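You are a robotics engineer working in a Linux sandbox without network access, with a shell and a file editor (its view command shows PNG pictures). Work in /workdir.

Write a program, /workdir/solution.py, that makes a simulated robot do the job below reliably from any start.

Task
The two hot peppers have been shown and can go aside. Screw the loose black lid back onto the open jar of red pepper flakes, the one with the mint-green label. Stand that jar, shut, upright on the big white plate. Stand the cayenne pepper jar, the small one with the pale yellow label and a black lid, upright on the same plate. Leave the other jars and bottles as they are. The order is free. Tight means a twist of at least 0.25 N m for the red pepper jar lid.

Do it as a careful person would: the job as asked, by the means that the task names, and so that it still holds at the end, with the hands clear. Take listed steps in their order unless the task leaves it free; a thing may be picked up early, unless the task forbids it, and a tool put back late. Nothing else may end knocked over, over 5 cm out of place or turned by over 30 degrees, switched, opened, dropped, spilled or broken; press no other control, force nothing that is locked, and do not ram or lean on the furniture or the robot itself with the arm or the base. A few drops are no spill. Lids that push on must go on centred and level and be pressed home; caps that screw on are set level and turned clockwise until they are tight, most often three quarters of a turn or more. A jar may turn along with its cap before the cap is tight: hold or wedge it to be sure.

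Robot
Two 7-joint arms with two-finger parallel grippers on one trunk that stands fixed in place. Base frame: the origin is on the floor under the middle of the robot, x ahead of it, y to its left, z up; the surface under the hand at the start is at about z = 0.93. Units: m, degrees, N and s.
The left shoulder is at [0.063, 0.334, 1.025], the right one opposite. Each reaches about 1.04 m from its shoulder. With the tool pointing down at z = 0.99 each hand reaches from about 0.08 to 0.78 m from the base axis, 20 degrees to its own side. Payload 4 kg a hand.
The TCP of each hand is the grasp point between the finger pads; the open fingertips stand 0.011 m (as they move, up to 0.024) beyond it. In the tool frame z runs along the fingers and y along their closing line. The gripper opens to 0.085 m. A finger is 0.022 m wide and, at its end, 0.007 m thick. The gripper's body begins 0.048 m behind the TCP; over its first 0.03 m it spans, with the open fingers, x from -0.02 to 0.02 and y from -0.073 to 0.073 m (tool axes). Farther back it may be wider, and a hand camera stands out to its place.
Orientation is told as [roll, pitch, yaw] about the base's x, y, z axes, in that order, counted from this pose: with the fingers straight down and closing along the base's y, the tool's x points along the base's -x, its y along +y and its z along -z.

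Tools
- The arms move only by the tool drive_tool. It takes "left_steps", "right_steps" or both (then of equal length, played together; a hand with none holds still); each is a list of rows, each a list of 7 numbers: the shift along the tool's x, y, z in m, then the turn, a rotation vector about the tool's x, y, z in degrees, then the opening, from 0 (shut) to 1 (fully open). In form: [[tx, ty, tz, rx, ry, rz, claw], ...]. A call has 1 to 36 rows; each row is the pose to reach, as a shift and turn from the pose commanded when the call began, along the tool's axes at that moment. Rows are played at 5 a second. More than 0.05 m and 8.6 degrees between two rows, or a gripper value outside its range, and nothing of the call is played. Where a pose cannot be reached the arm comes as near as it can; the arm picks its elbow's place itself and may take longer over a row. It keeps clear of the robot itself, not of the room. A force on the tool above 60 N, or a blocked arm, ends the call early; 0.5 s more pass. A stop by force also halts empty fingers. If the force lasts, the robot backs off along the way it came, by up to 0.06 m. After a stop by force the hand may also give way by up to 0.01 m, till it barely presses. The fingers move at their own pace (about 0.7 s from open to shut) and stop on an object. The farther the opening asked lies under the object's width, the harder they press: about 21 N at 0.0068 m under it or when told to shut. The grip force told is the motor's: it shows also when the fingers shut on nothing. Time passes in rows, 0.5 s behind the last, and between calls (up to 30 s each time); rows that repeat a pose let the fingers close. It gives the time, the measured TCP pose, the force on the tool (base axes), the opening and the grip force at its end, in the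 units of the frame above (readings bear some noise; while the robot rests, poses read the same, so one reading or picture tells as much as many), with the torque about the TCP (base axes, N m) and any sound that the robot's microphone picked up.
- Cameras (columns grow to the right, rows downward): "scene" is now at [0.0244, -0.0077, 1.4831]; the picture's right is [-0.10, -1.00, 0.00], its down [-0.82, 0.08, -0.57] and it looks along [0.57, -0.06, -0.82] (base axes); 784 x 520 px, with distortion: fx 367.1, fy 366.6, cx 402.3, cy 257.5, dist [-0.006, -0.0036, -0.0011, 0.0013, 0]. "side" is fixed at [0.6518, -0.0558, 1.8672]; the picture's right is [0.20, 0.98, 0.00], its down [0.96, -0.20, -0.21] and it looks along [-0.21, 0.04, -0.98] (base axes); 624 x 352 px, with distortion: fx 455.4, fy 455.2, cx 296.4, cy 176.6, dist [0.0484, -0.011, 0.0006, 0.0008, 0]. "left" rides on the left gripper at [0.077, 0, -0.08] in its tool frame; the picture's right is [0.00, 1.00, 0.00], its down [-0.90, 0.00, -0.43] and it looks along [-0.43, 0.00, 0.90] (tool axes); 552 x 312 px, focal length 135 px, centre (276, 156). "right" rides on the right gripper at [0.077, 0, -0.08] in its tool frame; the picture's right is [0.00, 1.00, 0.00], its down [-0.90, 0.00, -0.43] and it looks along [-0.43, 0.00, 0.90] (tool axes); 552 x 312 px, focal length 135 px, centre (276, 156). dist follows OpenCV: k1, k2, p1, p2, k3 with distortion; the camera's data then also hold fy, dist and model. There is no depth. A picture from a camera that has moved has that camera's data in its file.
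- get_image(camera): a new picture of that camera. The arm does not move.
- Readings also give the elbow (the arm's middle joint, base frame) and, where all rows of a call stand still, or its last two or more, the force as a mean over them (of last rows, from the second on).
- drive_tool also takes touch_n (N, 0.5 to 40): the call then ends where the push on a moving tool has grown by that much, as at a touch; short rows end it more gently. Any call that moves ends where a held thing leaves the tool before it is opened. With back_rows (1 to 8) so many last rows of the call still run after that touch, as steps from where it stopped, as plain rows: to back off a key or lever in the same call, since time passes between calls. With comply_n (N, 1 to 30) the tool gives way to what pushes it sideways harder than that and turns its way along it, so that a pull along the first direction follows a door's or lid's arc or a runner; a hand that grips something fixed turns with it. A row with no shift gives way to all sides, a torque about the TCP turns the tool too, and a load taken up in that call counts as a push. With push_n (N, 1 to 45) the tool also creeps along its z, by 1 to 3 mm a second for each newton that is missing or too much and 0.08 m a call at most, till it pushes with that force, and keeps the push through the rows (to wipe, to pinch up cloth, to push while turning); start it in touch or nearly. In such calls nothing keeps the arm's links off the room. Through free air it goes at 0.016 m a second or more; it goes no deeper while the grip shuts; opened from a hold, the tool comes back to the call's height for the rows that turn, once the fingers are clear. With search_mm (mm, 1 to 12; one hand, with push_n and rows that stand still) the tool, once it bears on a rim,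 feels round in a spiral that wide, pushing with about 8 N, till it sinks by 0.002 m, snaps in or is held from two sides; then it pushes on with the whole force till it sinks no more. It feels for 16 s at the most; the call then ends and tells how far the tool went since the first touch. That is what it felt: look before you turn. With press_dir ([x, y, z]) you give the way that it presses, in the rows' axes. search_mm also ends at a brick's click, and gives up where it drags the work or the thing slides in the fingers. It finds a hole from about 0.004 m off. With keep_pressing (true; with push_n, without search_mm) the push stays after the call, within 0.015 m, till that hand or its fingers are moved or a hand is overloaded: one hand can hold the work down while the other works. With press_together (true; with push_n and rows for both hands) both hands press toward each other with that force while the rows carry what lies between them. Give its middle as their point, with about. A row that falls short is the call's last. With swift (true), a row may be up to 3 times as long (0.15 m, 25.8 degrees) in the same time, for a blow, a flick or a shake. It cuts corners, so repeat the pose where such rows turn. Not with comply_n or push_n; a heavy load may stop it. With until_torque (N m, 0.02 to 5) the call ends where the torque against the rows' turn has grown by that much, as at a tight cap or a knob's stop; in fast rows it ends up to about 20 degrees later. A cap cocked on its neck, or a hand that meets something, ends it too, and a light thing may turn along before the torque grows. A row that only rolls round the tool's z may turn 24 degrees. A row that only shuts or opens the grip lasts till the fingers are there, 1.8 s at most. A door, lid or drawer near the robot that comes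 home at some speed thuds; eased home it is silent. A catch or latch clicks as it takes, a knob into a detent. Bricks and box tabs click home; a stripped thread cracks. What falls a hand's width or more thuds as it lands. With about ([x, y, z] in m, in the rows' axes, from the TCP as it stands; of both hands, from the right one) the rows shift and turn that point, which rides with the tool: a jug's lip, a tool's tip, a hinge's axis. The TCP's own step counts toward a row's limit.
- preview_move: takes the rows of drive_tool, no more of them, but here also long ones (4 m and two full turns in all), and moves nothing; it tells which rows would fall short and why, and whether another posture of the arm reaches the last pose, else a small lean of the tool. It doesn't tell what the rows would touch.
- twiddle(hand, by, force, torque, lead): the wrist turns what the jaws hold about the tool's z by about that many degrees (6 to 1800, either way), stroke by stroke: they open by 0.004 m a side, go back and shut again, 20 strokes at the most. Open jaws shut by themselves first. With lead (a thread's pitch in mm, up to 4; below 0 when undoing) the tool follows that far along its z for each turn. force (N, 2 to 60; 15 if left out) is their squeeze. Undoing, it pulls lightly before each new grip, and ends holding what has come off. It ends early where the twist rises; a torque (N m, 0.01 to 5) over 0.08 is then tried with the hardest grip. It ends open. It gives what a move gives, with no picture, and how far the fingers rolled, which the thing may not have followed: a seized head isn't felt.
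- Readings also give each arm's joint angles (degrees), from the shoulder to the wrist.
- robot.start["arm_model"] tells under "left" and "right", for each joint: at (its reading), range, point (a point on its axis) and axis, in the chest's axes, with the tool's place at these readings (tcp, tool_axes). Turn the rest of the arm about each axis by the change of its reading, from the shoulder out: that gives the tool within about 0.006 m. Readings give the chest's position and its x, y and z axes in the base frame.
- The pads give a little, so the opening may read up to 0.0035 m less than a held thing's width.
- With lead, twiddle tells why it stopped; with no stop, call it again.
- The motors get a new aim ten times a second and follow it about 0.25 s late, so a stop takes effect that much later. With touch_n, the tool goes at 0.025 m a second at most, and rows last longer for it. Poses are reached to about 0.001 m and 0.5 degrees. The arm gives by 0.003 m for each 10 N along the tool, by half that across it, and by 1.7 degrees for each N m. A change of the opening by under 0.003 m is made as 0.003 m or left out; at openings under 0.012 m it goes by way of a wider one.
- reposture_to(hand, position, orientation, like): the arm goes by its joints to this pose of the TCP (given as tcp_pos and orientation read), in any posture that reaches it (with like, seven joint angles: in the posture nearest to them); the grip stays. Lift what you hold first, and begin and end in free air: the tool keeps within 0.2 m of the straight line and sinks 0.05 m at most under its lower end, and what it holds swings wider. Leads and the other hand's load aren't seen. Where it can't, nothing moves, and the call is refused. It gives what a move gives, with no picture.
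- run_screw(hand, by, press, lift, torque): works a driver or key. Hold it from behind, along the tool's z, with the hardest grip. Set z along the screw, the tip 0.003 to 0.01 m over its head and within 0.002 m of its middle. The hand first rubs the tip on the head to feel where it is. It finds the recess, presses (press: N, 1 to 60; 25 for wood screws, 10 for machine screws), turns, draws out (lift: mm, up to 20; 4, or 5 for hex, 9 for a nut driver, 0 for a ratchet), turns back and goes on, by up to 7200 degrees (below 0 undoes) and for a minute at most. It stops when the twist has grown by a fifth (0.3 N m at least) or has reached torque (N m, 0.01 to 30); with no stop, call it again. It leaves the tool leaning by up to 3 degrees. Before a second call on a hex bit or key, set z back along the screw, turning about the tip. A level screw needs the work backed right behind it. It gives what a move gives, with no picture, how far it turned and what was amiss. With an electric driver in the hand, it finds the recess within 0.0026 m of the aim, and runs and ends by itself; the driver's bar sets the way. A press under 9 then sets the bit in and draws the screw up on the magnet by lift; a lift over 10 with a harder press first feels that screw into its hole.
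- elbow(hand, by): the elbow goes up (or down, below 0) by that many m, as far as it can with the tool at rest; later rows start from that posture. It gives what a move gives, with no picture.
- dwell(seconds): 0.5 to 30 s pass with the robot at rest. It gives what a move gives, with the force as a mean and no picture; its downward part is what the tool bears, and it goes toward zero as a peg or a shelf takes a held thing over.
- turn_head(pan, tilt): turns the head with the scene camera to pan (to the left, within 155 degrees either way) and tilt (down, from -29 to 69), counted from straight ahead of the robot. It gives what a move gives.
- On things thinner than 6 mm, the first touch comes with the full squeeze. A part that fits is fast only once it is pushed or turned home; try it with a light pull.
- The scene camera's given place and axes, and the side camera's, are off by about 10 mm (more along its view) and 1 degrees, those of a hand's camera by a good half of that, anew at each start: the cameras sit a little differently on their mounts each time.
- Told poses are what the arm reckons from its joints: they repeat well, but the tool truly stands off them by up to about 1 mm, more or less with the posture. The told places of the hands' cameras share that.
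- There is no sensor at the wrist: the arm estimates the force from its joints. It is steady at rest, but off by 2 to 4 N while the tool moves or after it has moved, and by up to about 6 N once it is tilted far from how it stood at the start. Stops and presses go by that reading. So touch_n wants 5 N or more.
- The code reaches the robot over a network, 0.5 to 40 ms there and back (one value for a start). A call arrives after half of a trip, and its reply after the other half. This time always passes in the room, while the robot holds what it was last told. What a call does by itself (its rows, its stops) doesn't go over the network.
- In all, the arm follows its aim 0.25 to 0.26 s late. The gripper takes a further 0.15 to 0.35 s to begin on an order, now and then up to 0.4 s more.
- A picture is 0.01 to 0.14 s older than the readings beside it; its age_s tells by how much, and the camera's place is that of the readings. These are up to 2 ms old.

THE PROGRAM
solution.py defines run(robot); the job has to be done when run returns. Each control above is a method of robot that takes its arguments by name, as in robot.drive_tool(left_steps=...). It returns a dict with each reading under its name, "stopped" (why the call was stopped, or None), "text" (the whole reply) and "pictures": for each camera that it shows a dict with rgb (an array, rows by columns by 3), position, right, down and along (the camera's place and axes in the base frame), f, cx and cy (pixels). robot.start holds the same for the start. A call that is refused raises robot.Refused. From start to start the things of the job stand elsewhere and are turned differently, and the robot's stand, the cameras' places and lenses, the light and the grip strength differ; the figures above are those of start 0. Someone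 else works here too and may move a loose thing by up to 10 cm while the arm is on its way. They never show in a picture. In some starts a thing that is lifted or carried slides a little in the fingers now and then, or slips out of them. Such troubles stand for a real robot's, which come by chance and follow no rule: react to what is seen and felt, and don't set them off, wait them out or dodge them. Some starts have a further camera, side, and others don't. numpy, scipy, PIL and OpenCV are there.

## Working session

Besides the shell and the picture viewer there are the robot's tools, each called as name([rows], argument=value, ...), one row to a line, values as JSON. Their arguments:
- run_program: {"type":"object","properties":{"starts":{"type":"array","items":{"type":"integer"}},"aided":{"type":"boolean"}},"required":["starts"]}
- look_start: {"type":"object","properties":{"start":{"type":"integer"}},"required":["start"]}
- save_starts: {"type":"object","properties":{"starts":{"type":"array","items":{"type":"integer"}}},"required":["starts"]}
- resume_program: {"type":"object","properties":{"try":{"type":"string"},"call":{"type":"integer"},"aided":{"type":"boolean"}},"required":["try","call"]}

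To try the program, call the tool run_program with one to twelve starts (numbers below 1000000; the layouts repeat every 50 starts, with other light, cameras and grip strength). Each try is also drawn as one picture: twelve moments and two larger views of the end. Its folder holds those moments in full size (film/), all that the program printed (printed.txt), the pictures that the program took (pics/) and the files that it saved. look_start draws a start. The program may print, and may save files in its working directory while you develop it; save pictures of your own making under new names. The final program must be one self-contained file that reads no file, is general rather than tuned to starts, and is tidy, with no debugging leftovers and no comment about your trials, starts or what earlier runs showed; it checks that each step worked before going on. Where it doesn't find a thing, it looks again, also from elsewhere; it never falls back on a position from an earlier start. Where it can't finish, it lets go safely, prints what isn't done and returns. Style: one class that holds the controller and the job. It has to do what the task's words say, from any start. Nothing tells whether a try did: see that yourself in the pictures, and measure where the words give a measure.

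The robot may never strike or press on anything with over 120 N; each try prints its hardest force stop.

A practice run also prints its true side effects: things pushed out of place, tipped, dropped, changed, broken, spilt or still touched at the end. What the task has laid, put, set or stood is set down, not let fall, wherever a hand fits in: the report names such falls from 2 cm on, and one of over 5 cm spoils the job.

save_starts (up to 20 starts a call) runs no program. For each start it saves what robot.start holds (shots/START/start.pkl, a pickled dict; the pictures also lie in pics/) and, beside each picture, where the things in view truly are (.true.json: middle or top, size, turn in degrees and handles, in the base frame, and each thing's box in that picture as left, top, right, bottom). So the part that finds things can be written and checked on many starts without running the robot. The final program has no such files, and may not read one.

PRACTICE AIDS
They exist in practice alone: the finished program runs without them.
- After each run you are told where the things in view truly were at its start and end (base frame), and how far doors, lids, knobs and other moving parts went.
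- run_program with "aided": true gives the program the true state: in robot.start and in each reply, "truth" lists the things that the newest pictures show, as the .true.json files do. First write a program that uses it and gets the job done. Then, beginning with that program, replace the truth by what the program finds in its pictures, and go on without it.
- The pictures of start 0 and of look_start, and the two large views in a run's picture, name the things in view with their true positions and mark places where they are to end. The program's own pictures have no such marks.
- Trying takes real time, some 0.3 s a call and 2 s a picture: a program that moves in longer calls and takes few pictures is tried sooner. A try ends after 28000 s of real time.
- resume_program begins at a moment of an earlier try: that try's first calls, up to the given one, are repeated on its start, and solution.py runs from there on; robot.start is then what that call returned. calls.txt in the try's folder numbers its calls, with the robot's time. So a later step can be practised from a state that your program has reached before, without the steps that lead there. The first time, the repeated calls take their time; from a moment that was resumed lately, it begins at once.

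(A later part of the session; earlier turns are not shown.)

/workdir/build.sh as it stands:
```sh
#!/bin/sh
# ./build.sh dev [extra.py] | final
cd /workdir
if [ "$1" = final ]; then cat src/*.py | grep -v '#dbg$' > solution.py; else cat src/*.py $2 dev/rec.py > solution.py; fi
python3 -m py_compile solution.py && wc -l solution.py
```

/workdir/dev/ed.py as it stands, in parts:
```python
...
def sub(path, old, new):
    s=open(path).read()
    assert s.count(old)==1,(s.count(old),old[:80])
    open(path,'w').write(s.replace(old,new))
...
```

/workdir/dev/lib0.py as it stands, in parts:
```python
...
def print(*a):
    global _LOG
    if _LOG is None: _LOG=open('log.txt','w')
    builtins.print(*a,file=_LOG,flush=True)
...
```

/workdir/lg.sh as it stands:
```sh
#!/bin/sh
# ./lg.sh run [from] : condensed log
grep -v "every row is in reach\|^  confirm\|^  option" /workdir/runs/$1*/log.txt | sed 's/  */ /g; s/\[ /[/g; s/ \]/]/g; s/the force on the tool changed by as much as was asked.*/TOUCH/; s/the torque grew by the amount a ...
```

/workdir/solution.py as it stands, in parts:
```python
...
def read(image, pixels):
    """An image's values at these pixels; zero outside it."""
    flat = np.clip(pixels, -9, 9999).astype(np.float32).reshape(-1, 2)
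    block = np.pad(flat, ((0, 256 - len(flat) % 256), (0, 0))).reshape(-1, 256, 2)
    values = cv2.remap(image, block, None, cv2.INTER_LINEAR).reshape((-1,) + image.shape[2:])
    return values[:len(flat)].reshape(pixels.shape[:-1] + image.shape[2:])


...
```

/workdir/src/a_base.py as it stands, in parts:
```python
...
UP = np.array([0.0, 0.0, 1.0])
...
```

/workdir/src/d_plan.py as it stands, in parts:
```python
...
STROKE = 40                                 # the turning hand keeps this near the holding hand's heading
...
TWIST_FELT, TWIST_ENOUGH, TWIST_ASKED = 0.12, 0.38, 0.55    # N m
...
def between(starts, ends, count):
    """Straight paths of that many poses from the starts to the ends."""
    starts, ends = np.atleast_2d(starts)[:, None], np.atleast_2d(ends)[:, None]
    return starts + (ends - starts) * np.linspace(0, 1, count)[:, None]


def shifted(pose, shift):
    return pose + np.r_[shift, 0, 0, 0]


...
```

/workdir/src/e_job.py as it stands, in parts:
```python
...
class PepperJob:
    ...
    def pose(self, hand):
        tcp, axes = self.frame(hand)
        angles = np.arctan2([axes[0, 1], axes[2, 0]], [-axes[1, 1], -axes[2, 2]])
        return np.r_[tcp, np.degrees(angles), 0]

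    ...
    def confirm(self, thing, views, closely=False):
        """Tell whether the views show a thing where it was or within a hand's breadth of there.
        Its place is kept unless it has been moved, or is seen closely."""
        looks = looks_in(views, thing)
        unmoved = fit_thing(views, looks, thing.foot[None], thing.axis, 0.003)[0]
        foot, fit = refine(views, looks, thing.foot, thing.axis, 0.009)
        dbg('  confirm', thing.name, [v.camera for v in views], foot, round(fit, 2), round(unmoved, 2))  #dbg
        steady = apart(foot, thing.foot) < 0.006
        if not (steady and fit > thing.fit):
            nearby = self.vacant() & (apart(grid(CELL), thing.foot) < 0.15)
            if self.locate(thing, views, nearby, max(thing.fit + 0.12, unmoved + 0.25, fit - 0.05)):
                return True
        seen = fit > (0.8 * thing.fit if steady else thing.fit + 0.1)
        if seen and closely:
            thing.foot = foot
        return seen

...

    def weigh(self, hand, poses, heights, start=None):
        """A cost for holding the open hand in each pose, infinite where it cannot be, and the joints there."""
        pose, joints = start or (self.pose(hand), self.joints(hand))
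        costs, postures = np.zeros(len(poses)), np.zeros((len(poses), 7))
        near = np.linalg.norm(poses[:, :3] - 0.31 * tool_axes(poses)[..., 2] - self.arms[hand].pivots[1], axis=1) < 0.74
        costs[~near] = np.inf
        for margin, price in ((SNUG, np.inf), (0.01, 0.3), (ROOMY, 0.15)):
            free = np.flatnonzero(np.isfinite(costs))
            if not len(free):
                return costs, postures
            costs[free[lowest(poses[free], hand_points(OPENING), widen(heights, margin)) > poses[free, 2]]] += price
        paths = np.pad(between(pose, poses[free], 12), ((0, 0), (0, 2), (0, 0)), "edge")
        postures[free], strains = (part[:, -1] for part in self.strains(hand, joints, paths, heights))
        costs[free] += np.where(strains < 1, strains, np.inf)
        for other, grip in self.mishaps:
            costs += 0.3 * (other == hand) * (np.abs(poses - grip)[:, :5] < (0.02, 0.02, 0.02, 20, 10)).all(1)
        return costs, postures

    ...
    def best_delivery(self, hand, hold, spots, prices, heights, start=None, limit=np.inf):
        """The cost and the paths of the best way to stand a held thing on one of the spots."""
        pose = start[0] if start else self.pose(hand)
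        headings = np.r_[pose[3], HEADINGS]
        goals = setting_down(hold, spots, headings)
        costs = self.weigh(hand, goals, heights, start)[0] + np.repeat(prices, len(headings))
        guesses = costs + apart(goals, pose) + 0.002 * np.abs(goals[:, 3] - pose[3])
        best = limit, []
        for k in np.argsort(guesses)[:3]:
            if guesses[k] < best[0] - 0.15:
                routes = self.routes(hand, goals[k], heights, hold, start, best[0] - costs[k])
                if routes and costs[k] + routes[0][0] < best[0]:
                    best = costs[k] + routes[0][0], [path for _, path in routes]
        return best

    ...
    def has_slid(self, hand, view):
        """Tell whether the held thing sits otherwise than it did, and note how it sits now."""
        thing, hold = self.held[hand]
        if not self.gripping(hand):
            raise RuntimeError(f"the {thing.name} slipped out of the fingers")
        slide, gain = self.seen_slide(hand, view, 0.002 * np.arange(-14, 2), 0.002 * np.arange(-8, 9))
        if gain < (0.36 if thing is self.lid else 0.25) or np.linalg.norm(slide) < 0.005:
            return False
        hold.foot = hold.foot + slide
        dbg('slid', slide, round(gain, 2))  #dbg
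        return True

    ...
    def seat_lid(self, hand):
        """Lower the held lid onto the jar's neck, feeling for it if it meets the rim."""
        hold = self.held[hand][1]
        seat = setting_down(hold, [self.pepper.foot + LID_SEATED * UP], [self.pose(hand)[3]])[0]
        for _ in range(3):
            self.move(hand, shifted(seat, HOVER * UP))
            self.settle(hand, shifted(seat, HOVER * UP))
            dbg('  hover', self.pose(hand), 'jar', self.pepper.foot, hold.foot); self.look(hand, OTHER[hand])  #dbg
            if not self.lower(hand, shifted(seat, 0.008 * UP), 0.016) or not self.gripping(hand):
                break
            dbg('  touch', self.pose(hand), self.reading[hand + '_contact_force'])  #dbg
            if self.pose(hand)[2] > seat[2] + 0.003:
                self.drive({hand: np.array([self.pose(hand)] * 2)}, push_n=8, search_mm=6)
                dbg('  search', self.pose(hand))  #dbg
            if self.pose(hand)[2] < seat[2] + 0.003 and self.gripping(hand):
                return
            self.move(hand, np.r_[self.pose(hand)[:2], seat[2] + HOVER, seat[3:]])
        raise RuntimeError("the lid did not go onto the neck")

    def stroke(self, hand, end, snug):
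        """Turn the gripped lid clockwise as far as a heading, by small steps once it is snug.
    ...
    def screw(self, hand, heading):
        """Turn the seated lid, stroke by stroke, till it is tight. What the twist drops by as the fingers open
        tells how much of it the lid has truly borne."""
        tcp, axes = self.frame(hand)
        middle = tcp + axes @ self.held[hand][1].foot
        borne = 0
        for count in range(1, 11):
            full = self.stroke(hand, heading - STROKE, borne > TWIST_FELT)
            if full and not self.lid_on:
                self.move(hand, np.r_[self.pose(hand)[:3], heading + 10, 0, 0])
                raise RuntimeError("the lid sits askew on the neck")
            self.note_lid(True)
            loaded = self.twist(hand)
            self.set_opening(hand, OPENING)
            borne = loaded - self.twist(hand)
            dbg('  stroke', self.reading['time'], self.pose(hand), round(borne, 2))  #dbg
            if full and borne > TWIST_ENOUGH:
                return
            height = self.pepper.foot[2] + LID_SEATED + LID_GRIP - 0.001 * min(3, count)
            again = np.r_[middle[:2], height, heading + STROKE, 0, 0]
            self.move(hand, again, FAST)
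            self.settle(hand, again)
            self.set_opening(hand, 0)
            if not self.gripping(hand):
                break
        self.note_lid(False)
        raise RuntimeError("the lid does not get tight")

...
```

```bash
cd /workdir && ./lg.sh 022_start324 1 200 | grep -v "rehearse\|creep\|capping at" | sed -n 28,52p; grep "confirm lid" runs/022_start324/log.txt | head -5
```

```text
capping 115.9 0.28 right [0.5775 0.0525 0.985 -15. 75. 0.]
take 115.9 right RP [0.5775 0.0525 0.985 -15. 75. 0.]
 locate RP [0.5844 0.0543 0.93] [0. 0. 1.] 0.55
 locate plate [0.4555 -0.2725 0.93] [0. 0. 1.] 0.35
 TRUE 118 RP ([0.584, 0.054, 0.982], 0) -6.0
 gripped [0.5842 0.0542 0.9852 -14.9548 75.4042 0.] 0.0467 22.7 seen [0.5844 0.0546 0.93] in hand [0.5851 0.0534 0.93] 0.74 [43. 54.5 -34.7 90.2 105.7 93.3 -134.9]
 hold [0.5842 0.0542 0.9852 -14.9548 75.4042 0.] 0.0467 0.7 0.74 [0.0015 0.]
take 132.2 left lid [0.5995 0.1809 0.954 60. 0. 0.]
 locate lid [0.5989 0.1792 0.93] [0. 0. 1.] 0.47
 locate plate [0.4575 -0.2777 0.93] [0. 0. 1.] 0.15
 locate lid [0.5989 0.1801 0.93] [0. 0. 1.] 0.42
TROUBLE 140.3 the lid is not where it was
 TRUE 134 RP ([0.584, 0.055, 0.982], 0) -6.0
capping 154.5 0.56 right [0.5847 0.0537 0.985 75. 75. 0.]
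take 154.5 right RP [0.5847 0.0537 0.985 75. 75. 0.]
 gripped [0.5844 0.0539 0.9851 74.8 74.9 0.] 0.0467 23.0 seen [0.5843 0.0537 0.93] in hand [0.5844 0.0551 0.93] 0.73 [22.2 43.8 15.4 104.9 -108.9 72. 144.8]
 hold [0.5844 0.0539 0.9851 74.8 74.9 0.] 0.0467 0.65 0.79 [0.003 0.]
take 170.6 left lid [0.5995 0.1809 0.954 60. 0. 0.]
 locate lid [0.5985 0.1792 0.93] [0. 0. 1.] 0.57
 TRUE 164 RP lid ([0.599, 0.18, 0.938], 0) -91.0
 gripped [0.5989 0.1798 0.9543 60.299 -0.2 0.] 0.0479 22.3 seen [0.5985 0.1793 0.93] in hand [0.598 0.1793 0.93] 0.52 [10.4 38.8 -9.6 68.5 6.2 73.5 -80.1]
 hold [0.5989 0.1798 0.9543 60.299 -0.2 0.] 0.0479 0.51 0.51 [0. 0.]
carry 182.6 [0.5989 0.1798 0.9543 60.299 -0.2 0. 0.5317 0.1771 0.9613 77.6495 -0.1 0. 0.5845 0.0543 1.069 75. 0. 0.] rise 0.119
 TRUE 167 RP lid ([0.539, 0.161, 0.944], 0) -74.0
 hold [0.5385 0.1606 0.9599 77.3005 -0.1 0.] 0.0479 0.67 0.74 [0.002 -0.004]
  confirm lid ['left', 'scene'] [0.5988 0.1793 0.93  ] 0.47 0.5
  confirm lid ['left'] [0.5988 0.1799 0.93  ] 0.42 0.42
  confirm lid ['scene', 'left', 'right'] [0.5985 0.1803 0.93  ] 0.7 0.69
  confirm lid ['left', 'scene'] [0.5992 0.1799 0.93  ] 0.62 0.62
  confirm lid ['left'] [0.5985 0.1793 0.93  ] 0.57 0.56
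```

```bash
cd /workdir && cat dev/mont.py | head -30; grep -h "confirm lid" runs/019*/log.txt runs/02*/log.txt | awk '{print $(NF-1)}' | sort -n | head -20 | tr '\n' ' '; echo; grep -h "confirm red\|confirm cay" runs/019*/log.txt runs/02*/log.txt | awk '{print $(NF-1)}' | sort -n | awk '{a[NR]=$1} END{for(i=1;i<=20;i++) printf "%s ", a[int(NR*i/100)]; print NR}'; python3 - <<'E'
import pickle
R=pickle.load(open('/workdir/runs/022_start324/rec.pkl','rb'))
print([(i+1,k['camera']) for i,(n,k,o) in enumerate(R['calls']) if n=='get_image' and 118<i<136])
E
```

```text
import sys;sys.path.insert(0,'/workdir/dev')
from load import *
M=picmap(sys.argv[1]);ns=[min(k for k in M if k>=int(n)) for n in sys.argv[2:]]
ims=[cv2.resize(cv2.imread(M[n]),(736,416)) for n in ns]
for im,n in zip(ims,ns):cv2.putText(im,f"{n} {M[n].split('_')[-1]}",(5,18),0,.6,(0,255,255),2)
if len(ims)%2:ims.append(ims[0]*0)
cv2.imwrite('/workdir/pics/v.png',np.vstack([np.hstack(ims[i:i+2]) for i in range(0,len(ims),2)]))
0.42 0.47 0.49 0.49 0.5 0.53 0.56 0.57 0.57 0.58 0.58 0.59 0.6 0.62 0.62 0.63 0.64 0.66 0.66 0.66 
0.0 0.0 0.0 0.0 0.0 0.01 0.03 0.05 0.11 0.24 0.28 0.3 0.38 0.41 0.42 0.44 0.45 0.45 0.46 0.47 1603
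[(122, 'left'), (123, 'scene'), (126, 'left'), (134, 'scene'), (135, 'left'), (136, 'right')]
```

```bash
cd /workdir && python3 dev/mont.py 022_start324 122 126
```

```text
(no output)
```

View /workdir/pics/v.png

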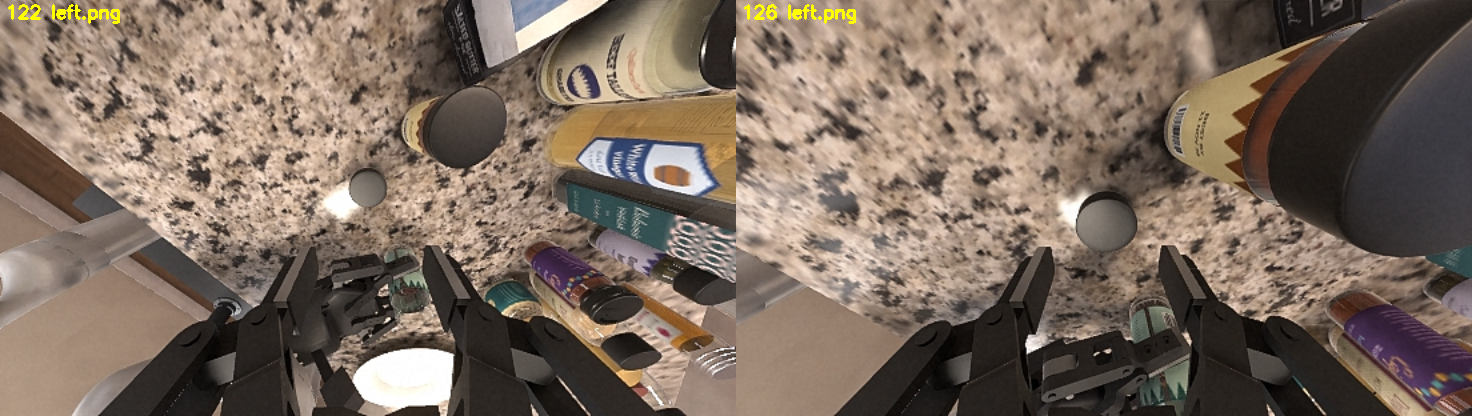

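```bash
cd /workdir && python3 - <<'E'
import pickle,numpy as np
R=pickle.load(open('/workdir/runs/022_start394/rec.pkl','rb'))
for i in list(range(133,146))+list(range(156,172)):
    n,k,o=R['calls'][i]
    if isinstance(o,str): print(i+1,n,o[:100]);continue
    if n in('drive_tool','reposture_to'): print(i+1,n[:5],len(k.get('left_steps',[])),o['left_tcp_pos'],o['left_orientation'],o['left_joint angles'],'SHORT' if 'out of reach' in o['text'] else '')
E
grep -n "rehearse left \[ *0.2936\|option left" runs/022_start394/log.txt | tail -4 | cut -c1-220
```

```text
135 drive 3 [0.6022, 0.1029, 1.0141] [-0.1, -30.3, -134.9] [1.0, 60.8, -45.9, 28.6, 10.1, 108.7, -73.3] 
136 drive 24 [0.6023, 0.1027, 1.0085] [0.0, -30.3, -135.0] [0.6, 60.8, -45.8, 29.9, 9.9, 107.5, -73.0] 
137 drive 2 [0.6023, 0.1027, 1.0085] [0.0, -30.3, -135.0] [0.6, 60.8, -45.8, 29.9, 9.9, 107.5, -73.0] 
138 drive 5 [0.6006, 0.1038, 1.0662] [1.1, -30.1, -135.4] [4.6, 59.9, -41.7, 17.3, 6.5, 117.6, -73.2] SHORT
141 drive 16 [0.5992, 0.1035, 1.0806] [0.7, -25.1, -134.8] [7.1, 56.2, -31.7, 18.4, 2.0, 117.0, -72.3] SHORT
142 drive 1 [0.5984, 0.104, 1.0825] [0.7, -25.1, -134.8] [7.1, 56.0, -31.8, 18.3, 1.9, 117.2, -72.4] SHORT
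143 drive 15 [0.5966, 0.1041, 1.104] [0.6, -18.1, -134.4] [10.6, 52.1, -24.3, 18.6, 1.7, 116.9, -72.0] SHORT
144 drive 1 [0.5956, 0.1047, 1.1064] [0.6, -18.1, -134.4] [10.6, 51.9, -24.3, 18.7, 1.6, 117.1, -72.0] SHORT
145 drive 14 [0.5938, 0.1049, 1.1195] [0.2, -13.3, -134.3] [13.7, 49.8, -17.5, 18.1, 0.7, 117.5, -71.2] SHORT
146 drive 1 [0.5928, 0.1051, 1.1221] [0.2, -13.3, -134.2] [13.8, 49.8, -17.5, 17.6, 0.7, 118.0, -71.3] SHORT
157 drive 6 [0.5833, 0.1122, 1.2342] [1.0, 20.9, -133.7] [37.7, 40.3, 27.0, 15.7, 1.4, 116.9, -63.5] SHORT
158 drive 1 [0.5823, 0.1128, 1.2366] [1.0, 20.9, -133.7] [37.6, 40.4, 27.0, 15.1, 1.3, 117.4, -63.3] SHORT
159 drive 5 [0.5823, 0.1126, 1.315] [-0.3, 44.8, -134.7] [50.8, 41.7, 48.7, 11.7, 9.6, 114.2, -56.5] 
160 repos 0 [0.4195, 0.5995, 1.2957] [0.1, 20.8, -143.4] [-33.9, 8.1, 4.5, 54.7, -1.3, 96.5, 1.2] 
171 drive 19 [0.6815, -0.0112, 1.0763] [0.2, 30.0, 105.0] [8.6, 48.3, -31.0, 39.3, 0.3, 76.2, 48.8] 
77:  option left [  0.2936   0.0377   1.     -90.      45.       0.    ] 0.17 10.52 to [   0.6025    0.1025    1.     -120.       45.        0.    ] rise 0.152
78:  rehearse left [  0.2936   0.0377   1.008   90.     -30.      -0.    ] 0.1
80:  option left [  0.2936   0.0377   1.008   90.     -30.      -0.    ] 1.0 9.64 to [  0.6025   0.1025   1.008   60.     -30.       0.    ] rise 0.147
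181:  option left [  0.6985  -0.0787   0.9566 -75.      30.       0.    ] 0.18 0.79 to [  0.6772   0.3037   0.9566 -75.      30.       0.    ] rise 0.037
```

```bash
cd /workdir && cat dev/ed.py && python3 - <<'E'
import sys;sys.path.insert(0,'dev')
from ed import *
sub(E,'''    def weigh(self, hand, poses, heights, start=None):
        """A cost for holding the open hand in each pose, infinite where it cannot be, and the joints there."""''',
'''    def weigh(self, hand, poses, heights, start=None, lift=0.0):
        """A cost for holding the open hand in each pose and for lifting it that far from there,
        infinite where that cannot be done. Also gives the joints at each pose."""''')
sub(E,'''        paths = np.pad(between(pose, poses[free], 12), ((0, 0), (0, 2), (0, 0)), "edge")
        postures[free], strains = (part[:, -1] for part in self.strains(hand, joints, paths, heights))
        costs[free] += np.where(strains < 1, strains, np.inf)
''','''        paths = np.pad(between(pose, poses[free], 12), ((0, 0), (0, 4), (0, 0)), "edge")
        paths[:, -2:, 2] += lift
        joints, strains = self.strains(hand, joints, paths, heights)
        postures[free] = joints[:, -3]
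        costs[free] += np.where(strains[:, [-3, -1]].max(1) < 1, strains[:, -3], np.inf)
''')
sub(E,"costs = self.weigh(hand, goals, heights, start)[0] + np.repeat","costs = self.weigh(hand, goals, heights, start, 0.07)[0] + np.repeat")
sub(E,"seen = fit > (0.8 * thing.fit if steady else thing.fit + 0.1)","seen = fit > (0.27 if steady else thing.fit + 0.1)")
sub(E,"0.002 * np.arange(-14, 2), 0.002","0.002 * np.arange(-14, 6), 0.002")
sub(E,"shifted(seat, 0.008 * UP), 0.016)","shifted(seat, 0.008 * UP), 0.02)")
sub(E,'''            full = self.stroke(hand, heading - STROKE, borne > TWIST_FELT)
            if full and not self.lid_on:''','''            full = self.stroke(hand, heading - STROKE, borne > TWIST_FELT) or borne > TWIST_ENOUGH
            if full and not self.lid_on:''')
E
grep -n "borne" src/e_job.py
```

```text
A,B,C,D,E='src/a_base.py','src/b_view.py','src/c_find.py','src/d_plan.py','src/e_job.py'
def sub(path, old, new):
    s=open(path).read()
    assert s.count(old)==1,(s.count(old),old[:80])
    open(path,'w').write(s.replace(old,new))
def span(path,a,b,new):
    """replace from the start of a up to (not including) b"""
    s=open(path).read()
    assert s.count(a)==1,(s.count(a),a)
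    i=s.index(a);j=s.index(b,i+1)
    open(path,'w').write(s[:i]+new+s[j:])
834:        tells how much of it the lid has truly borne."""
837:        borne = 0
839:            full = self.stroke(hand, heading - STROKE, borne > TWIST_FELT) or borne > TWIST_ENOUGH
846:            borne = loaded - self.twist(hand)
847:            dbg('  stroke', self.reading['time'], self.pose(hand), round(borne, 2))  #dbg
848:            if full and borne > TWIST_ENOUGH:
```

```bash
cd /workdir && ./build.sh dev && python3 -c "import ast;ast.parse(open('solution.py').read())" && echo ok
```

```text
1717 solution.py
ok
```

run_program(starts=[1332,2334,3335,4337,5338,6340,7341,8342,9346,10348])

```text
start 1332: the program ran to its end; ended at 319 s after 285 calls; force stops 0; side effects: none; picture: runs/023_start1332/film.png
truly, at the start (base frame, m): red pepper jar middle [0.657, 0.058, 0.982], turned 43.0 degrees; dinner plate middle [0.384, -0.343, 0.942], turned -63.0 degrees; cayenne pepper jar middle [0.654, -0.051, 0.982], turned 157.0 degrees; seasoned salt jar cap middle [0.657, -0.165, 0.998], turned -88.0 degrees; cayenne pepper jar lid middle [0.654, -0.051, 1.029], turned 157.0 degrees; red pepper jar lid middle [0.55, 0.13, 0.938], turned -90.0 degrees; stone ground mustard bottle cap middle [0.727, -0.24, 1.086], turned -92.0 degrees; seasoned salt jar middle [0.657, -0.165, 0.965], turned -88.0 degrees; dijon mustard bottle cap middle [0.728, -0.165, 1.045], turned -89.0 degrees; stone ground mustard bottle middle [0.727, -0.24, 1.011], turned -92.0 degrees; curry powder jar lid middle [0.735, -0.304, 1.036], turned -92.0 degrees; cajun seasoning jar lid middle [0.728, -0.1, 1.027], turned -90.0 degrees; dijon mustard bottle middle [0.728, -0.165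, 0.991], turned -89.0 degrees; cajun seasoning jar middle [0.728, -0.1, 0.98], turned -90.0 degrees; curry powder jar middle [0.735, -0.304, 0.985], turned -92.0 degrees; balsamic vinegar bottle cap middle [0.786, -0.004, 1.187], turned -93.0 degrees
truly, at the end (base frame, m): red pepper jar middle [0.363, -0.38, 0.988], turned 40.0 degrees; dinner plate middle [0.384, -0.343, 0.942], turned -63.0 degrees; cayenne pepper jar middle [0.384, -0.306, 0.988], turned 145.0 degrees; red pepper jar lid middle [0.363, -0.38, 1.035], turned 10.0 degrees; cayenne pepper jar lid middle [0.384, -0.306, 1.035], turned 145.0 degrees
truly, parts that move: grinder head turns from 0 (shut) to 360 (open) degrees: -0 at the start, -0 to -0 on the way, -0 at the end

start 2334: the program ran to its end; ended at 404 s after 350 calls; force stops 0; side effects: none; picture: runs/023_start2334/film.png
truly, at the start (base frame, m): red pepper jar middle [0.671, 0.003, 0.982], turned 179.0 degrees; dinner plate middle [0.436, -0.363, 0.942], turned 12.0 degrees; cayenne pepper jar middle [0.637, 0.144, 0.982], turned 32.0 degrees; red pepper jar lid middle [0.55, 0.08, 0.938], turned -90.0 degrees; cayenne pepper jar lid middle [0.637, 0.144, 1.029], turned 32.0 degrees; seasoned salt jar cap middle [0.657, -0.215, 0.998], turned -88.0 degrees; seasoned salt jar middle [0.657, -0.215, 0.965], turned -88.0 degrees; dijon mustard bottle cap middle [0.728, -0.216, 1.045], turned -89.0 degrees; cajun seasoning jar lid middle [0.728, -0.151, 1.027], turned -90.0 degrees; butter block middle [0.751, 0.159, 0.986], turned -91.0 degrees; stone ground mustard bottle cap middle [0.726, -0.29, 1.086], turned -92.0 degrees; butter block middle [0.749, 0.158, 0.949], turned -89.0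 degrees; white wine vinegar bottle cap middle [0.791, 0.009, 1.188], turned -85.0 degrees; balsamic vinegar bottle cap middle [0.786, -0.055, 1.187], turned -93.0 degrees; tallow jar lid middle [0.797, 0.086, 1.045], turned -77.0 degrees
truly, at the end (base frame, m): red pepper jar middle [0.416, -0.399, 0.988], turned 163.0 degrees; dinner plate middle [0.436, -0.363, 0.942], turned 12.0 degrees; cayenne pepper jar middle [0.454, -0.329, 0.988], turned -50.0 degrees; red pepper jar lid middle [0.416, -0.399, 1.035], turned -16.0 degrees; cayenne pepper jar lid middle [0.454, -0.329, 1.035], turned -50.0 degrees
truly, parts that move: grinder head turns from 0 (shut) to 360 (open) degrees: -0 at the start, -0 to -0 on the way, -0 at the end

start 3335: the program ran to its end; ended at 347 s after 325 calls; force stops 0; side effects: none; picture: runs/023_start3335/film.png
truly, at the start (base frame, m): red pepper jar middle [0.612, 0.109, 0.982], turned -162.0 degrees; dinner plate middle [0.471, -0.133, 0.942], turned -86.0 degrees; cayenne pepper jar middle [0.692, 0.023, 0.982], turned -137.0 degrees; red pepper jar lid middle [0.6, 0.18, 0.938], turned -90.0 degrees; cayenne pepper jar lid middle [0.692, 0.023, 1.029], turned -137.0 degrees; seasoned salt jar cap middle [0.707, -0.115, 0.998], turned -88.0 degrees; seasoned salt jar middle [0.707, -0.115, 0.965], turned -88.0 degrees; butter block middle [0.801, 0.259, 0.986], turned -91.0 degrees; stone ground mustard bottle cap middle [0.777, -0.19, 1.086], turned -92.0 degrees; butter block middle [0.799, 0.258, 0.949], turned -89.0 degrees; dijon mustard bottle cap middle [0.778, -0.115, 1.045], turned -89.0 degrees
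truly, at the end (base frame, m): red pepper jar middle [0.454, -0.132, 0.988], turned -177.0 degrees; dinner plate middle [0.471, -0.133, 0.942], turned -86.0 degrees; cayenne pepper jar middle [0.502, -0.114, 0.988], turned 163.0 degrees
truly, parts that move: grinder head turns from 0 (shut) to 360 (open) degrees: -0 at the start, -0 to -0 on the way, -0 at the end
Trouble: something has been moved

start 4337: the program ran to its end; ended at 342 s after 315 calls; force stops 0; side effects: none; picture: runs/023_start4337/film.png
truly, at the start (base frame, m): red pepper jar middle [0.63, -0.017, 0.982], turned 13.0 degrees; dinner plate middle [0.487, -0.36, 0.942], turned -71.0 degrees; cayenne pepper jar middle [0.689, 0.246, 0.982], turned 95.0 degrees; red pepper jar lid middle [0.6, 0.08, 0.938], turned -90.0 degrees; cayenne pepper jar lid middle [0.689, 0.246, 1.029], turned 95.0 degrees; seasoned salt jar cap middle [0.707, -0.215, 0.998], turned -88.0 degrees; seasoned salt jar middle [0.707, -0.215, 0.965], turned -88.0 degrees; dijon mustard bottle cap middle [0.778, -0.216, 1.045], turned -89.0 degrees; cajun seasoning jar lid middle [0.778, -0.151, 1.027], turned -90.0 degrees; stone ground mustard bottle cap middle [0.776, -0.29, 1.086], turned -92.0 degrees; dijon mustard bottle middle [0.778, -0.216, 0.991], turned -89.0 degrees; cajun seasoning jar middle [0.778, -0.151, 0.98], turned -90.0 degrees; stone ground mustard bottle middle [0.776, -0.29, 1.011], turned -92.0 degrees; curry powder jar lid middle [0.785, -0.355, 1.036], turned -92.0 degrees; butter block middle [0.801, 0.159, 0.986], turned -91.0 degrees; balsamic vinegar bottle cap middle [0.836, -0.055, 1.187], turned -93.0 degrees
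truly, at the end (base frame, m): red pepper jar middle [0.469, -0.393, 0.988], turned 13.0 degrees; dinner plate middle [0.487, -0.36, 0.942], turned -71.0 degrees; cayenne pepper jar middle [0.507, -0.326, 0.988], turned 96.0 degrees; red pepper jar lid middle [0.469, -0.393, 1.035], turned -1.0 degrees; cayenne pepper jar lid middle [0.507, -0.326, 1.035], turned 96.0 degrees
truly, parts that move: grinder head turns from 0 (shut) to 360 (open) degrees: -0 at the start, -0 to -0 on the way, -0 at the end

start 5338: the program ran to its end; ended at 350 s after 315 calls; force stops 0; side effects: none; picture: runs/023_start5338/film.png
truly, at the start (base frame, m): red pepper jar middle [0.673, 0.056, 0.982], turned -95.0 degrees; dinner plate middle [0.395, -0.204, 0.942], turned 64.0 degrees; cayenne pepper jar middle [0.788, 0.353, 0.982], turned -112.0 degrees; red pepper jar lid middle [0.55, 0.13, 0.938], turned -90.0 degrees; seasoned salt jar cap middle [0.657, -0.165, 0.998], turned -88.0 degrees; butter block middle [0.751, 0.209, 0.986], turned -91.0 degrees; butter block middle [0.749, 0.208, 0.949], turned -89.0 degrees; seasoned salt jar middle [0.657, -0.165, 0.965], turned -88.0 degrees; tallow jar lid middle [0.797, 0.136, 1.045], turned -77.0 degrees; stone ground mustard bottle cap middle [0.727, -0.24, 1.086], turned -92.0 degrees; dijon mustard bottle cap middle [0.728, -0.165, 1.045], turned -89.0 degrees; white wine vinegar bottle cap middle [0.791, 0.059, 1.188], turned -85.0 degrees; cajun seasoning jar lid middle [0.728, -0.1, 1.027], turned -90.0 degrees; cayenne pepper jar lid middle [0.788, 0.353, 1.029], turned -112.0 degrees; white wine vinegar bottle middle [0.791, 0.059, 1.062], turned -85.0 degrees; tallow jar middle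 [0.797, 0.136, 0.989], turned -77.0 degrees
truly, at the end (base frame, m): red pepper jar middle [0.355, -0.223, 0.988], turned -94.0 degrees; dinner plate middle [0.395, -0.204, 0.942], turned 64.0 degrees; cayenne pepper jar middle [0.427, -0.187, 0.988], turned -171.0 degrees
truly, parts that move: grinder head turns from 0 (shut) to 360 (open) degrees: -0 at the start, -0 to -0 on the way, -0 at the end

start 6340: the program ran to its end; ended at 346 s after 316 calls; force stops 0; side effects: none; picture: runs/023_start6340/film.png
truly, at the start (base frame, m): red pepper jar middle [0.66, -0.072, 0.982], turned 17.0 degrees; dinner plate middle [0.386, -0.131, 0.942], turned -122.0 degrees; cayenne pepper jar middle [0.724, 0.343, 0.982], turned -87.0 degrees; red pepper jar lid middle [0.55, 0.13, 0.938], turned -90.0 degrees; seasoned salt jar cap middle [0.657, -0.165, 0.998], turned -88.0 degrees; cayenne pepper jar lid middle [0.724, 0.343, 1.029], turned -87.0 degrees; seasoned salt jar middle [0.657, -0.165, 0.965], turned -88.0 degrees; butter block middle [0.751, 0.209, 0.986], turned -91.0 degrees; butter block middle [0.749, 0.208, 0.949], turned -89.0 degrees; stone ground mustard bottle cap middle [0.726, -0.24, 1.086], turned -92.0 degrees; dijon mustard bottle cap middle [0.728, -0.166, 1.045], turned -89.0 degrees; cajun seasoning jar lid middle [0.728, -0.101, 1.027], turned -90.0 degrees; tallow jar lid middle [0.797, 0.136, 1.045], turned -77.0 degrees; white wine vinegar bottle cap middle [0.791, 0.059, 1.188], turned -85.0 degrees; stone ground mustard bottle middle [0.726, -0.24, 1.011], turned -92.0 degrees; dijon mustard bottle middle [0.728, -0.166, 0.991], turned -89.0 degrees
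truly, at the end (base frame, m): red pepper jar middle [0.363, -0.165, 0.988], turned 17.0 degrees; dinner plate middle [0.386, -0.131, 0.942], turned -122.0 degrees; cayenne pepper jar middle [0.403, -0.099, 0.988], turned -117.0 degrees
truly, parts that move: grinder head turns from 0 (shut) to 360 (open) degrees: -0 at the start, -0 to -0 on the way, -0 at the end

start 7341: the program ran to its end; ended at 360 s after 315 calls; force stops 0; side effects: none; picture: runs/023_start7341/film.png
truly, at the start (base frame, m): red pepper jar middle [0.64, 0.068, 0.982], turned -135.0 degrees; dinner plate middle [0.364, -0.336, 0.942], turned -114.0 degrees; cayenne pepper jar middle [0.548, 0.165, 0.982], turned 151.0 degrees; cayenne pepper jar lid middle [0.548, 0.165, 1.029], turned 151.0 degrees; red pepper jar lid middle [0.55, 0.08, 0.938], turned -90.0 degrees; butter block middle [0.751, 0.159, 0.986], turned -91.0 degrees; butter block middle [0.749, 0.158, 0.949], turned -89.0 degrees; seasoned salt jar cap middle [0.657, -0.215, 0.998], turned -88.0 degrees; tallow jar lid middle [0.797, 0.086, 1.045], turned -77.0 degrees; white wine vinegar bottle cap middle [0.791, 0.009, 1.188], turned -85.0 degrees; seasoned salt jar middle [0.657, -0.215, 0.965], turned -88.0 degrees; tallow jar middle [0.797, 0.086, 0.989], turned -77.0 degrees; white wine vinegar bottle middle [0.791, 0.009, 1.062], turned -85.0 degrees; stone ground mustard bottle cap middle [0.726, -0.29, 1.086], turned -92.0 degrees; dijon mustard bottle cap middle [0.728, -0.216, 1.045], turned -89.0 degrees; balsamic vinegar bottle cap middle [0.786, -0.055, 1.187], turned -93.0 degrees
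truly, at the end (base frame, m): red pepper jar middle [0.343, -0.368, 0.988], turned -132.0 degrees; dinner plate middle [0.364, -0.336, 0.942], turned -114.0 degrees; cayenne pepper jar middle [0.381, -0.302, 0.988], turned 151.0 degrees; red pepper jar lid middle [0.343, -0.368, 1.035], turned 15.0 degrees; cayenne pepper jar lid middle [0.381, -0.302, 1.035], turned 151.0 degrees
truly, parts that move: grinder head turns from 0 (shut) to 360 (open) degrees: -0 at the start, -0 to -0 on the way, -0 at the end

start 8342: the program ran to its end; ended at 278 s after 245 calls; force stops 0; side effects: none; picture: runs/023_start8342/film.png
truly, at the start (base frame, m): red pepper jar middle [0.618, 0.276, 0.982], turned -43.0 degrees; dinner plate middle [0.387, -0.275, 0.942], turned -151.0 degrees; cayenne pepper jar middle [0.674, -0.032, 0.982], turned 117.0 degrees; cayenne pepper jar lid middle [0.674, -0.032, 1.029], turned 117.0 degrees; seasoned salt jar cap middle [0.657, -0.165, 0.998], turned -88.0 degrees; red pepper jar lid middle [0.55, 0.13, 0.938], turned -90.0 degrees; seasoned salt jar middle [0.657, -0.165, 0.965], turned -88.0 degrees; cajun seasoning jar lid middle [0.728, -0.101, 1.027], turned -90.0 degrees; dijon mustard bottle cap middle [0.728, -0.166, 1.045], turned -89.0 degrees; stone ground mustard bottle cap middle [0.726, -0.24, 1.086], turned -92.0 degrees; cajun seasoning jar middle [0.728, -0.101, 0.98], turned -90.0 degrees; balsamic vinegar bottle cap middle [0.786, -0.005, 1.187], turned -93.0 degrees; dijon mustard bottle middle [0.728, -0.166, 0.991], turned -89.0 degrees; stone ground mustard bottle middle [0.726, -0.24, 1.011], turned -92.0 degrees; white wine vinegar bottle cap middle [0.791, 0.059, 1.188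], turned -85.0 degrees; balsamic vinegar bottle middle [0.786, -0.005, 1.062], turned -93.0 degrees
truly, at the end (base frame, m): red pepper jar middle [0.367, -0.309, 0.988], turned -59.0 degrees; dinner plate middle [0.387, -0.275, 0.942], turned -151.0 degrees; cayenne pepper jar middle [0.405, -0.242, 0.988], turned 71.0 degrees; red pepper jar lid middle [0.367, -0.309, 1.035], turned 60.0 degrees; cayenne pepper jar lid middle [0.405, -0.242, 1.035], turned 71.0 degrees
truly, parts that move: grinder head turns from 0 (shut) to 360 (open) degrees: -0 at the start, -0 to -0 on the way, -0 at the end

start 9346: the program ran to its end; ended at 369 s after 324 calls; force stops 0; side effects: none; picture: runs/023_start9346/film.png
truly, at the start (base frame, m): red pepper jar middle [0.676, 0.032, 0.982], turned -138.0 degrees; dinner plate middle [0.405, -0.128, 0.942], turned -60.0 degrees; cayenne pepper jar middle [0.64, 0.15, 0.982], turned -152.0 degrees; seasoned salt jar cap middle [0.657, -0.165, 0.998], turned -88.0 degrees; seasoned salt jar middle [0.657, -0.165, 0.965], turned -88.0 degrees; stone ground mustard bottle cap middle [0.727, -0.24, 1.086], turned -92.0 degrees; red pepper jar lid middle [0.55, 0.13, 0.938], turned -90.0 degrees; dijon mustard bottle cap middle [0.728, -0.165, 1.045], turned -89.0 degrees; cajun seasoning jar lid middle [0.728, -0.1, 1.027], turned -90.0 degrees; cayenne pepper jar lid middle [0.64, 0.15, 1.029], turned -152.0 degrees; stone ground mustard bottle middle [0.727, -0.24, 1.011], turned -92.0 degrees; dijon mustard bottle middle [0.728, -0.165, 0.991], turned -89.0 degrees; curry powder jar lid middle [0.735, -0.304, 1.036], turned -92.0 degrees; cajun seasoning jar middle [0.728, -0.1, 0.98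], turned -90.0 degrees; curry powder jar middle [0.735, -0.304, 0.985], turned -92.0 degrees; balsamic vinegar bottle cap middle [0.786, -0.004, 1.187], turned -93.0 degrees
truly, at the end (base frame, m): red pepper jar middle [0.386, -0.164, 0.988], turned -142.0 degrees; dinner plate middle [0.405, -0.128, 0.942], turned -60.0 degrees; cayenne pepper jar middle [0.425, -0.095, 0.988], turned 126.0 degrees
truly, parts that move: grinder head turns from 0 (shut) to 360 (open) degrees: -0 at the start, -0 to -0 on the way, -0 at the end

start 10348: the program ran to its end; ended at 318 s after 324 calls; force stops 0; side effects: none; picture: runs/023_start10348/film.png
truly, at the start (base frame, m): red pepper jar middle [0.616, 0.209, 0.982], turned 156.0 degrees; dinner plate middle [0.374, -0.166, 0.942], turned -99.0 degrees; cayenne pepper jar middle [0.604, 0.291, 0.982], turned -42.0 degrees; cayenne pepper jar lid middle [0.604, 0.291, 1.029], turned -42.0 degrees; red pepper jar lid middle [0.55, 0.08, 0.938], turned -90.0 degrees; seasoned salt jar cap middle [0.657, -0.215, 0.998], turned -88.0 degrees; seasoned salt jar middle [0.657, -0.215, 0.965], turned -88.0 degrees; cajun seasoning jar lid middle [0.728, -0.151, 1.027], turned -90.0 degrees; dijon mustard bottle cap middle [0.728, -0.216, 1.045], turned -89.0 degrees; balsamic vinegar bottle cap middle [0.786, -0.055, 1.187], turned -93.0 degrees; cajun seasoning jar middle [0.728, -0.151, 0.98], turned -90.0 degrees; butter block middle [0.751, 0.159, 0.986], turned -91.0 degrees; stone ground mustard bottle cap middle [0.726, -0.29, 1.086], turned -92.0 degrees; dijon mustard bottle middle [0.728, -0.216, 0.991], turned -89.0 degrees; white wine vinegar bottle cap middle [0.791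, 0.009, 1.188], turned -85.0 degrees; butter block middle [0.749, 0.158, 0.949], turned -89.0 degrees
truly, at the end (base frame, m): red pepper jar middle [0.351, -0.199, 0.988], turned 156.0 degrees; dinner plate middle [0.374, -0.166, 0.942], turned -99.0 degrees; cayenne pepper jar middle [0.39, -0.132, 0.988], turned -66.0 degrees
truly, parts that move: grinder head turns from 0 (shut) to 360 (open) degrees: -0 at the start, -0 to -0 on the way, -0 at the end
```

```bash
cd /workdir; python3 dev/sm.py 023 | cut -c1-330; grep -v "every row\|rehearse\|creep\|capping at\|option" runs/023_start3335/log.txt | sed 's/  */ /g' | grep -B14 -A12 TROUBLE | cut -c1-200
```

```text
023_start10348 survey L:red R:red L:lid s0.03 s0.05 s0.04 s0.46 L:red L:cay slid cpu47 | turn 267
023_start1332 survey L:red R:red L:lid search s0.03 s0.01 s0.06 s0.65 L:red L:cay cpu55 | turn 273
023_start2334 survey L:red R:red L:lid s0.04 s0.06 s0.16 s0.91 L:red L:cay cpu116 | turn 272
023_start3335 survey R:red R:red L:lid search s0.03 s0.06 s0.07 s0.68 L:red slid L:cay <<299.0 something has been moved>> L:cay cpu73 | turn 276
023_start4337 survey L:red R:red L:lid search s0.03 s0.04 s0.02 s0.66 L:red L:cay cpu78 | turn 272
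023_start5338 survey L:red slid slid R:red L:lid s0.04 s0.06 s0.02 s0.56 L:red L:cay slid slid cpu86 | turn 272
023_start6340 survey R:red R:red L:lid search s0.04 s0.04 s0.03 s0.66 L:red L:cay cpu81 | turn 272
023_start7341 survey L:red R:red L:lid search s0.05 s0.08 s0.05 s0.28 s0.48 L:red L:cay cpu86 | turn 273
023_start8342 survey R:red L:lid search s0.01 s0.05 s0.03 s0.64 L:red L:cay cpu44 | turn 272
023_start9346 survey R:red R:red L:lid search s0.04 s0.01 s0.03 s0.37 s0.81 L:red L:cay cpu74 | turn 276
carry 272.8 [ 0.4312 -0.1349 1.0083 15.1397 60.2003 0. 0.441 -0.1337 1.0186 15.1397 60.2002 0. 0.4508 -0.1324 1.0026 15.1397 60.2002 0. ] rise 0.015
 hold [ 0.4504 -0.1321 1.0145 15.1074 60.2018 0. ] 0.0468 0.88 0.88 [0. 0.]
 confirm plate ['left', 'scene'] [ 0.4928 -0.1332 0.93 ] 0.5 0.49
 confirm cayenne jar ['left', 'scene'] [0.6863 0.0187 0.93 ] 0.7 0.64
 ! call 261 277.7 ["stopped in row 8 (left hand): the force on the tool changed by as much as was asked; the commanded pose now lies on the row's line, as far along as the tool got"]
 down 277.7 True [ 0.4508 -0.1328 1.0013 15.1399 60.1003 0. ] [ 0.4508 -0.1324 1.0026 15.1397 60.2002 0. ]
 confirm red pepper jar ['left', 'scene'] [ 0.4515 -0.1335 0.9365] 0.46 0.48
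serve 286.7 cayenne jar
take 286.7 left cayenne jar [ 0.6859 0.0201 0.99 -52.5 60. 0. ]
 confirm cayenne jar ['left', 'scene'] [0.6893 0.0241 0.93 ] 0.55 0.4
 confirm plate ['left', 'scene'] [ 0.4765 -0.1342 0.93 ] 0.7 0.38
 locate plate [ 0.4686 -0.1332 0.93 ] [0. 0. 1.] 0.83
 confirm red pepper jar ['left', 'scene'] [ 0.4525 -0.1305 0.9365] 0.49 0.46
 confirm cayenne jar ['left', 'scene'] [0.6893 0.0241 0.93 ] 0.55 0.59
TROUBLE 299.0 something has been moved
 confirm plate ['scene', 'left', 'right'] [ 0.4696 -0.1332 0.93 ] 0.81 0.81
 confirm red pepper jar ['scene', 'left', 'right'] [ 0.4508 -0.1302 0.9365] 0.51 0.46
 confirm cayenne jar ['scene', 'left', 'right'] [0.6903 0.0261 0.93 ] 0.54 0.54
serve 304.7 cayenne jar
take 304.7 left cayenne jar [ 0.6893 0.0241 0.985 -75. 75. 0. ]
 confirm cayenne jar ['left', 'scene'] [0.6906 0.0254 0.93 ] 0.59 0.59
 confirm plate ['left', 'scene'] [ 0.4699 -0.1332 0.93 ] 0.84 0.83
 confirm red pepper jar ['left', 'scene'] [ 0.4508 -0.1305 0.9365] 0.5 0.48
 confirm cayenne jar ['left', 'scene'] [0.6906 0.0254 0.93 ] 0.59 0.62
 confirm cayenne jar ['left'] [0.6906 0.0237 0.93 ] 0.74 0.83
 gripped [ 0.6904 0.0237 0.9856 -74.9311 74.9018 0. ] 0.0473 21.0 seen [0.6906 0.0237 0.93 ] in hand [0.6902 0.0228 0.93 ] 0.41 [ -6.1 52.6 -14.1 82.9 -83.2 59.1 132.4]
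 hold [ 0.6904 0.0237 0.9856 -74.9311 74.9018 0. ] 0.0473 0.96 1.07 [-0.0015 -0.001 ]
```

```bash
cd /workdir && grep "plate\|survey\|^take\|cayenne" runs/023_start3335/log.txt | sed 's/  */ /g' | cut -c1-200 | head -50
```

```text
 locate plate [ 0.4691 -0.1345 0.93 ] [0. 0. 1.] 0.6
 locate cayenne jar [0.6907 0.0247 0.93 ] [0. 0. 1.] 0.53
survey 48.0 {'left': [1.3, 6.7, -3.9, -0.1, 0.2, -0.2], 'right': [3.7, 1.8, -13.3, 0.2, -0.3, -0.2], 'scene': [-2.7, 0.8, -8.3, 1.5, -0.0, 0.8]}
take 48.0 right red pepper jar [ 0.6097 0.1093 0.985 -22.5 75. 0. ]
 confirm plate ['right', 'scene'] [ 0.4754 -0.1428 0.93 ] 0.55 0.45
 locate plate [ 0.4756 -0.1432 0.93 ] [0. 0. 1.] 0.55
 confirm cayenne jar ['right', 'scene'] [0.6927 0.0244 0.93 ] 0.51 0.49
 confirm plate ['right', 'scene'] [ 0.4811 -0.1378 0.93 ] 0.24 0.04
 locate plate [ 0.5168 -0.1394 0.93 ] [0. 0. 1.] 0.3
 confirm cayenne jar ['right', 'scene'] [0.6914 0.0237 0.93 ] 0.46 0.47
 confirm plate ['right', 'scene'] [ 0.4734 -0.1308 0.93 ] 0.84 0.58
 confirm cayenne jar ['right', 'scene'] [0.6904 0.0244 0.93 ] 0.49 0.49
take 125.6 right red pepper jar [ 0.5025 0.1025 0.985 45. 75. 0. ]
 confirm plate ['right', 'scene'] [ 0.4561 -0.1475 0.93 ] 0.0 0.0
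 locate plate [0.4659 0.0005 0.93 ] [0. 0. 1.] 0.16
 confirm cayenne jar ['right', 'scene'] [0.6901 0.0241 0.93 ] 0.57 0.54
take 140.3 left lid [ 0.5984 0.1795 0.954 45. 0. 0. ]
 confirm plate ['left', 'scene'] [ 0.4794 -0.1385 0.93 ] 0.19 0.07
 locate plate [ 0.4794 -0.1386 0.93 ] [0. 0. 1.] 0.19
 confirm cayenne jar ['left', 'scene'] [0.6904 0.0247 0.93 ] 0.61 0.63
 confirm plate ['left', 'scene'] [ 0.4791 -0.1385 0.93 ] 0.2 0.07
 locate plate [ 0.4798 -0.1227 0.93 ] [0. 0. 1.] 0.21
 confirm cayenne jar ['left', 'scene'] [0.6897 0.0244 0.93 ] 0.62 0.57
 confirm plate ['left', 'scene'] [ 0.4791 -0.1385 0.93 ] 0.2 0.07
 locate plate [ 0.4801 -0.1227 0.93 ] [0. 0. 1.] 0.21
 confirm cayenne jar ['left', 'scene'] [0.6897 0.0251 0.93 ] 0.58 0.6
 confirm plate ['left', 'scene'] [ 0.4747 -0.1345 0.93 ] 0.48 0.31
 confirm cayenne jar ['left', 'scene'] [0.6887 0.0241 0.93 ] 0.59 0.51
take 251.3 left red pepper jar [ 0.5032 0.1046 0.99 22.5 60. 0. ]
 confirm plate ['left', 'scene'] [ 0.4797 -0.1378 0.93 ] 0.66 0.59
 locate plate [ 0.4797 -0.1379 0.93 ] [0. 0. 1.] 0.66
 confirm cayenne jar ['left', 'scene'] [0.6877 0.0224 0.93 ] 0.59 0.52
 confirm plate ['left', 'scene'] [ 0.4747 -0.1408 0.93 ] 0.55 0.47
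 locate plate [ 0.4746 -0.1407 0.93 ] [0. 0. 1.] 0.55
 confirm cayenne jar ['left', 'scene'] [0.6871 0.0224 0.93 ] 0.72 0.48
 confirm plate ['left', 'scene'] [ 0.4794 -0.1418 0.93 ] 0.22 0.04
 locate plate [ 0.5586 -0.1448 0.93 ] [0. 0. 1.] 0.32
 confirm cayenne jar ['left', 'scene'] [0.6861 0.0201 0.93 ] 0.59 0.29
 locate cayenne jar [0.6859 0.0201 0.93 ] [0. 0. 1.] 0.59
 confirm plate ['left', 'scene'] [ 0.4821 -0.1325 0.93 ] 0.55 0.33
 locate plate [ 0.4895 -0.1325 0.93 ] [0. 0. 1.] 0.59
 confirm cayenne jar ['left', 'scene'] [0.6846 0.0184 0.93 ] 0.63 0.6
 confirm plate ['left', 'scene'] [ 0.4928 -0.1332 0.93 ] 0.5 0.49
 confirm cayenne jar ['left', 'scene'] [0.6863 0.0187 0.93 ] 0.7 0.64
serve 286.7 cayenne jar
take 286.7 left cayenne jar [ 0.6859 0.0201 0.99 -52.5 60. 0. ]
 confirm cayenne jar ['left', 'scene'] [0.6893 0.0241 0.93 ] 0.55 0.4
 confirm plate ['left', 'scene'] [ 0.4765 -0.1342 0.93 ] 0.7 0.38
 locate plate [ 0.4686 -0.1332 0.93 ] [0. 0. 1.] 0.83
 confirm cayenne jar ['left', 'scene'] [0.6893 0.0241 0.93 ] 0.55 0.59
```

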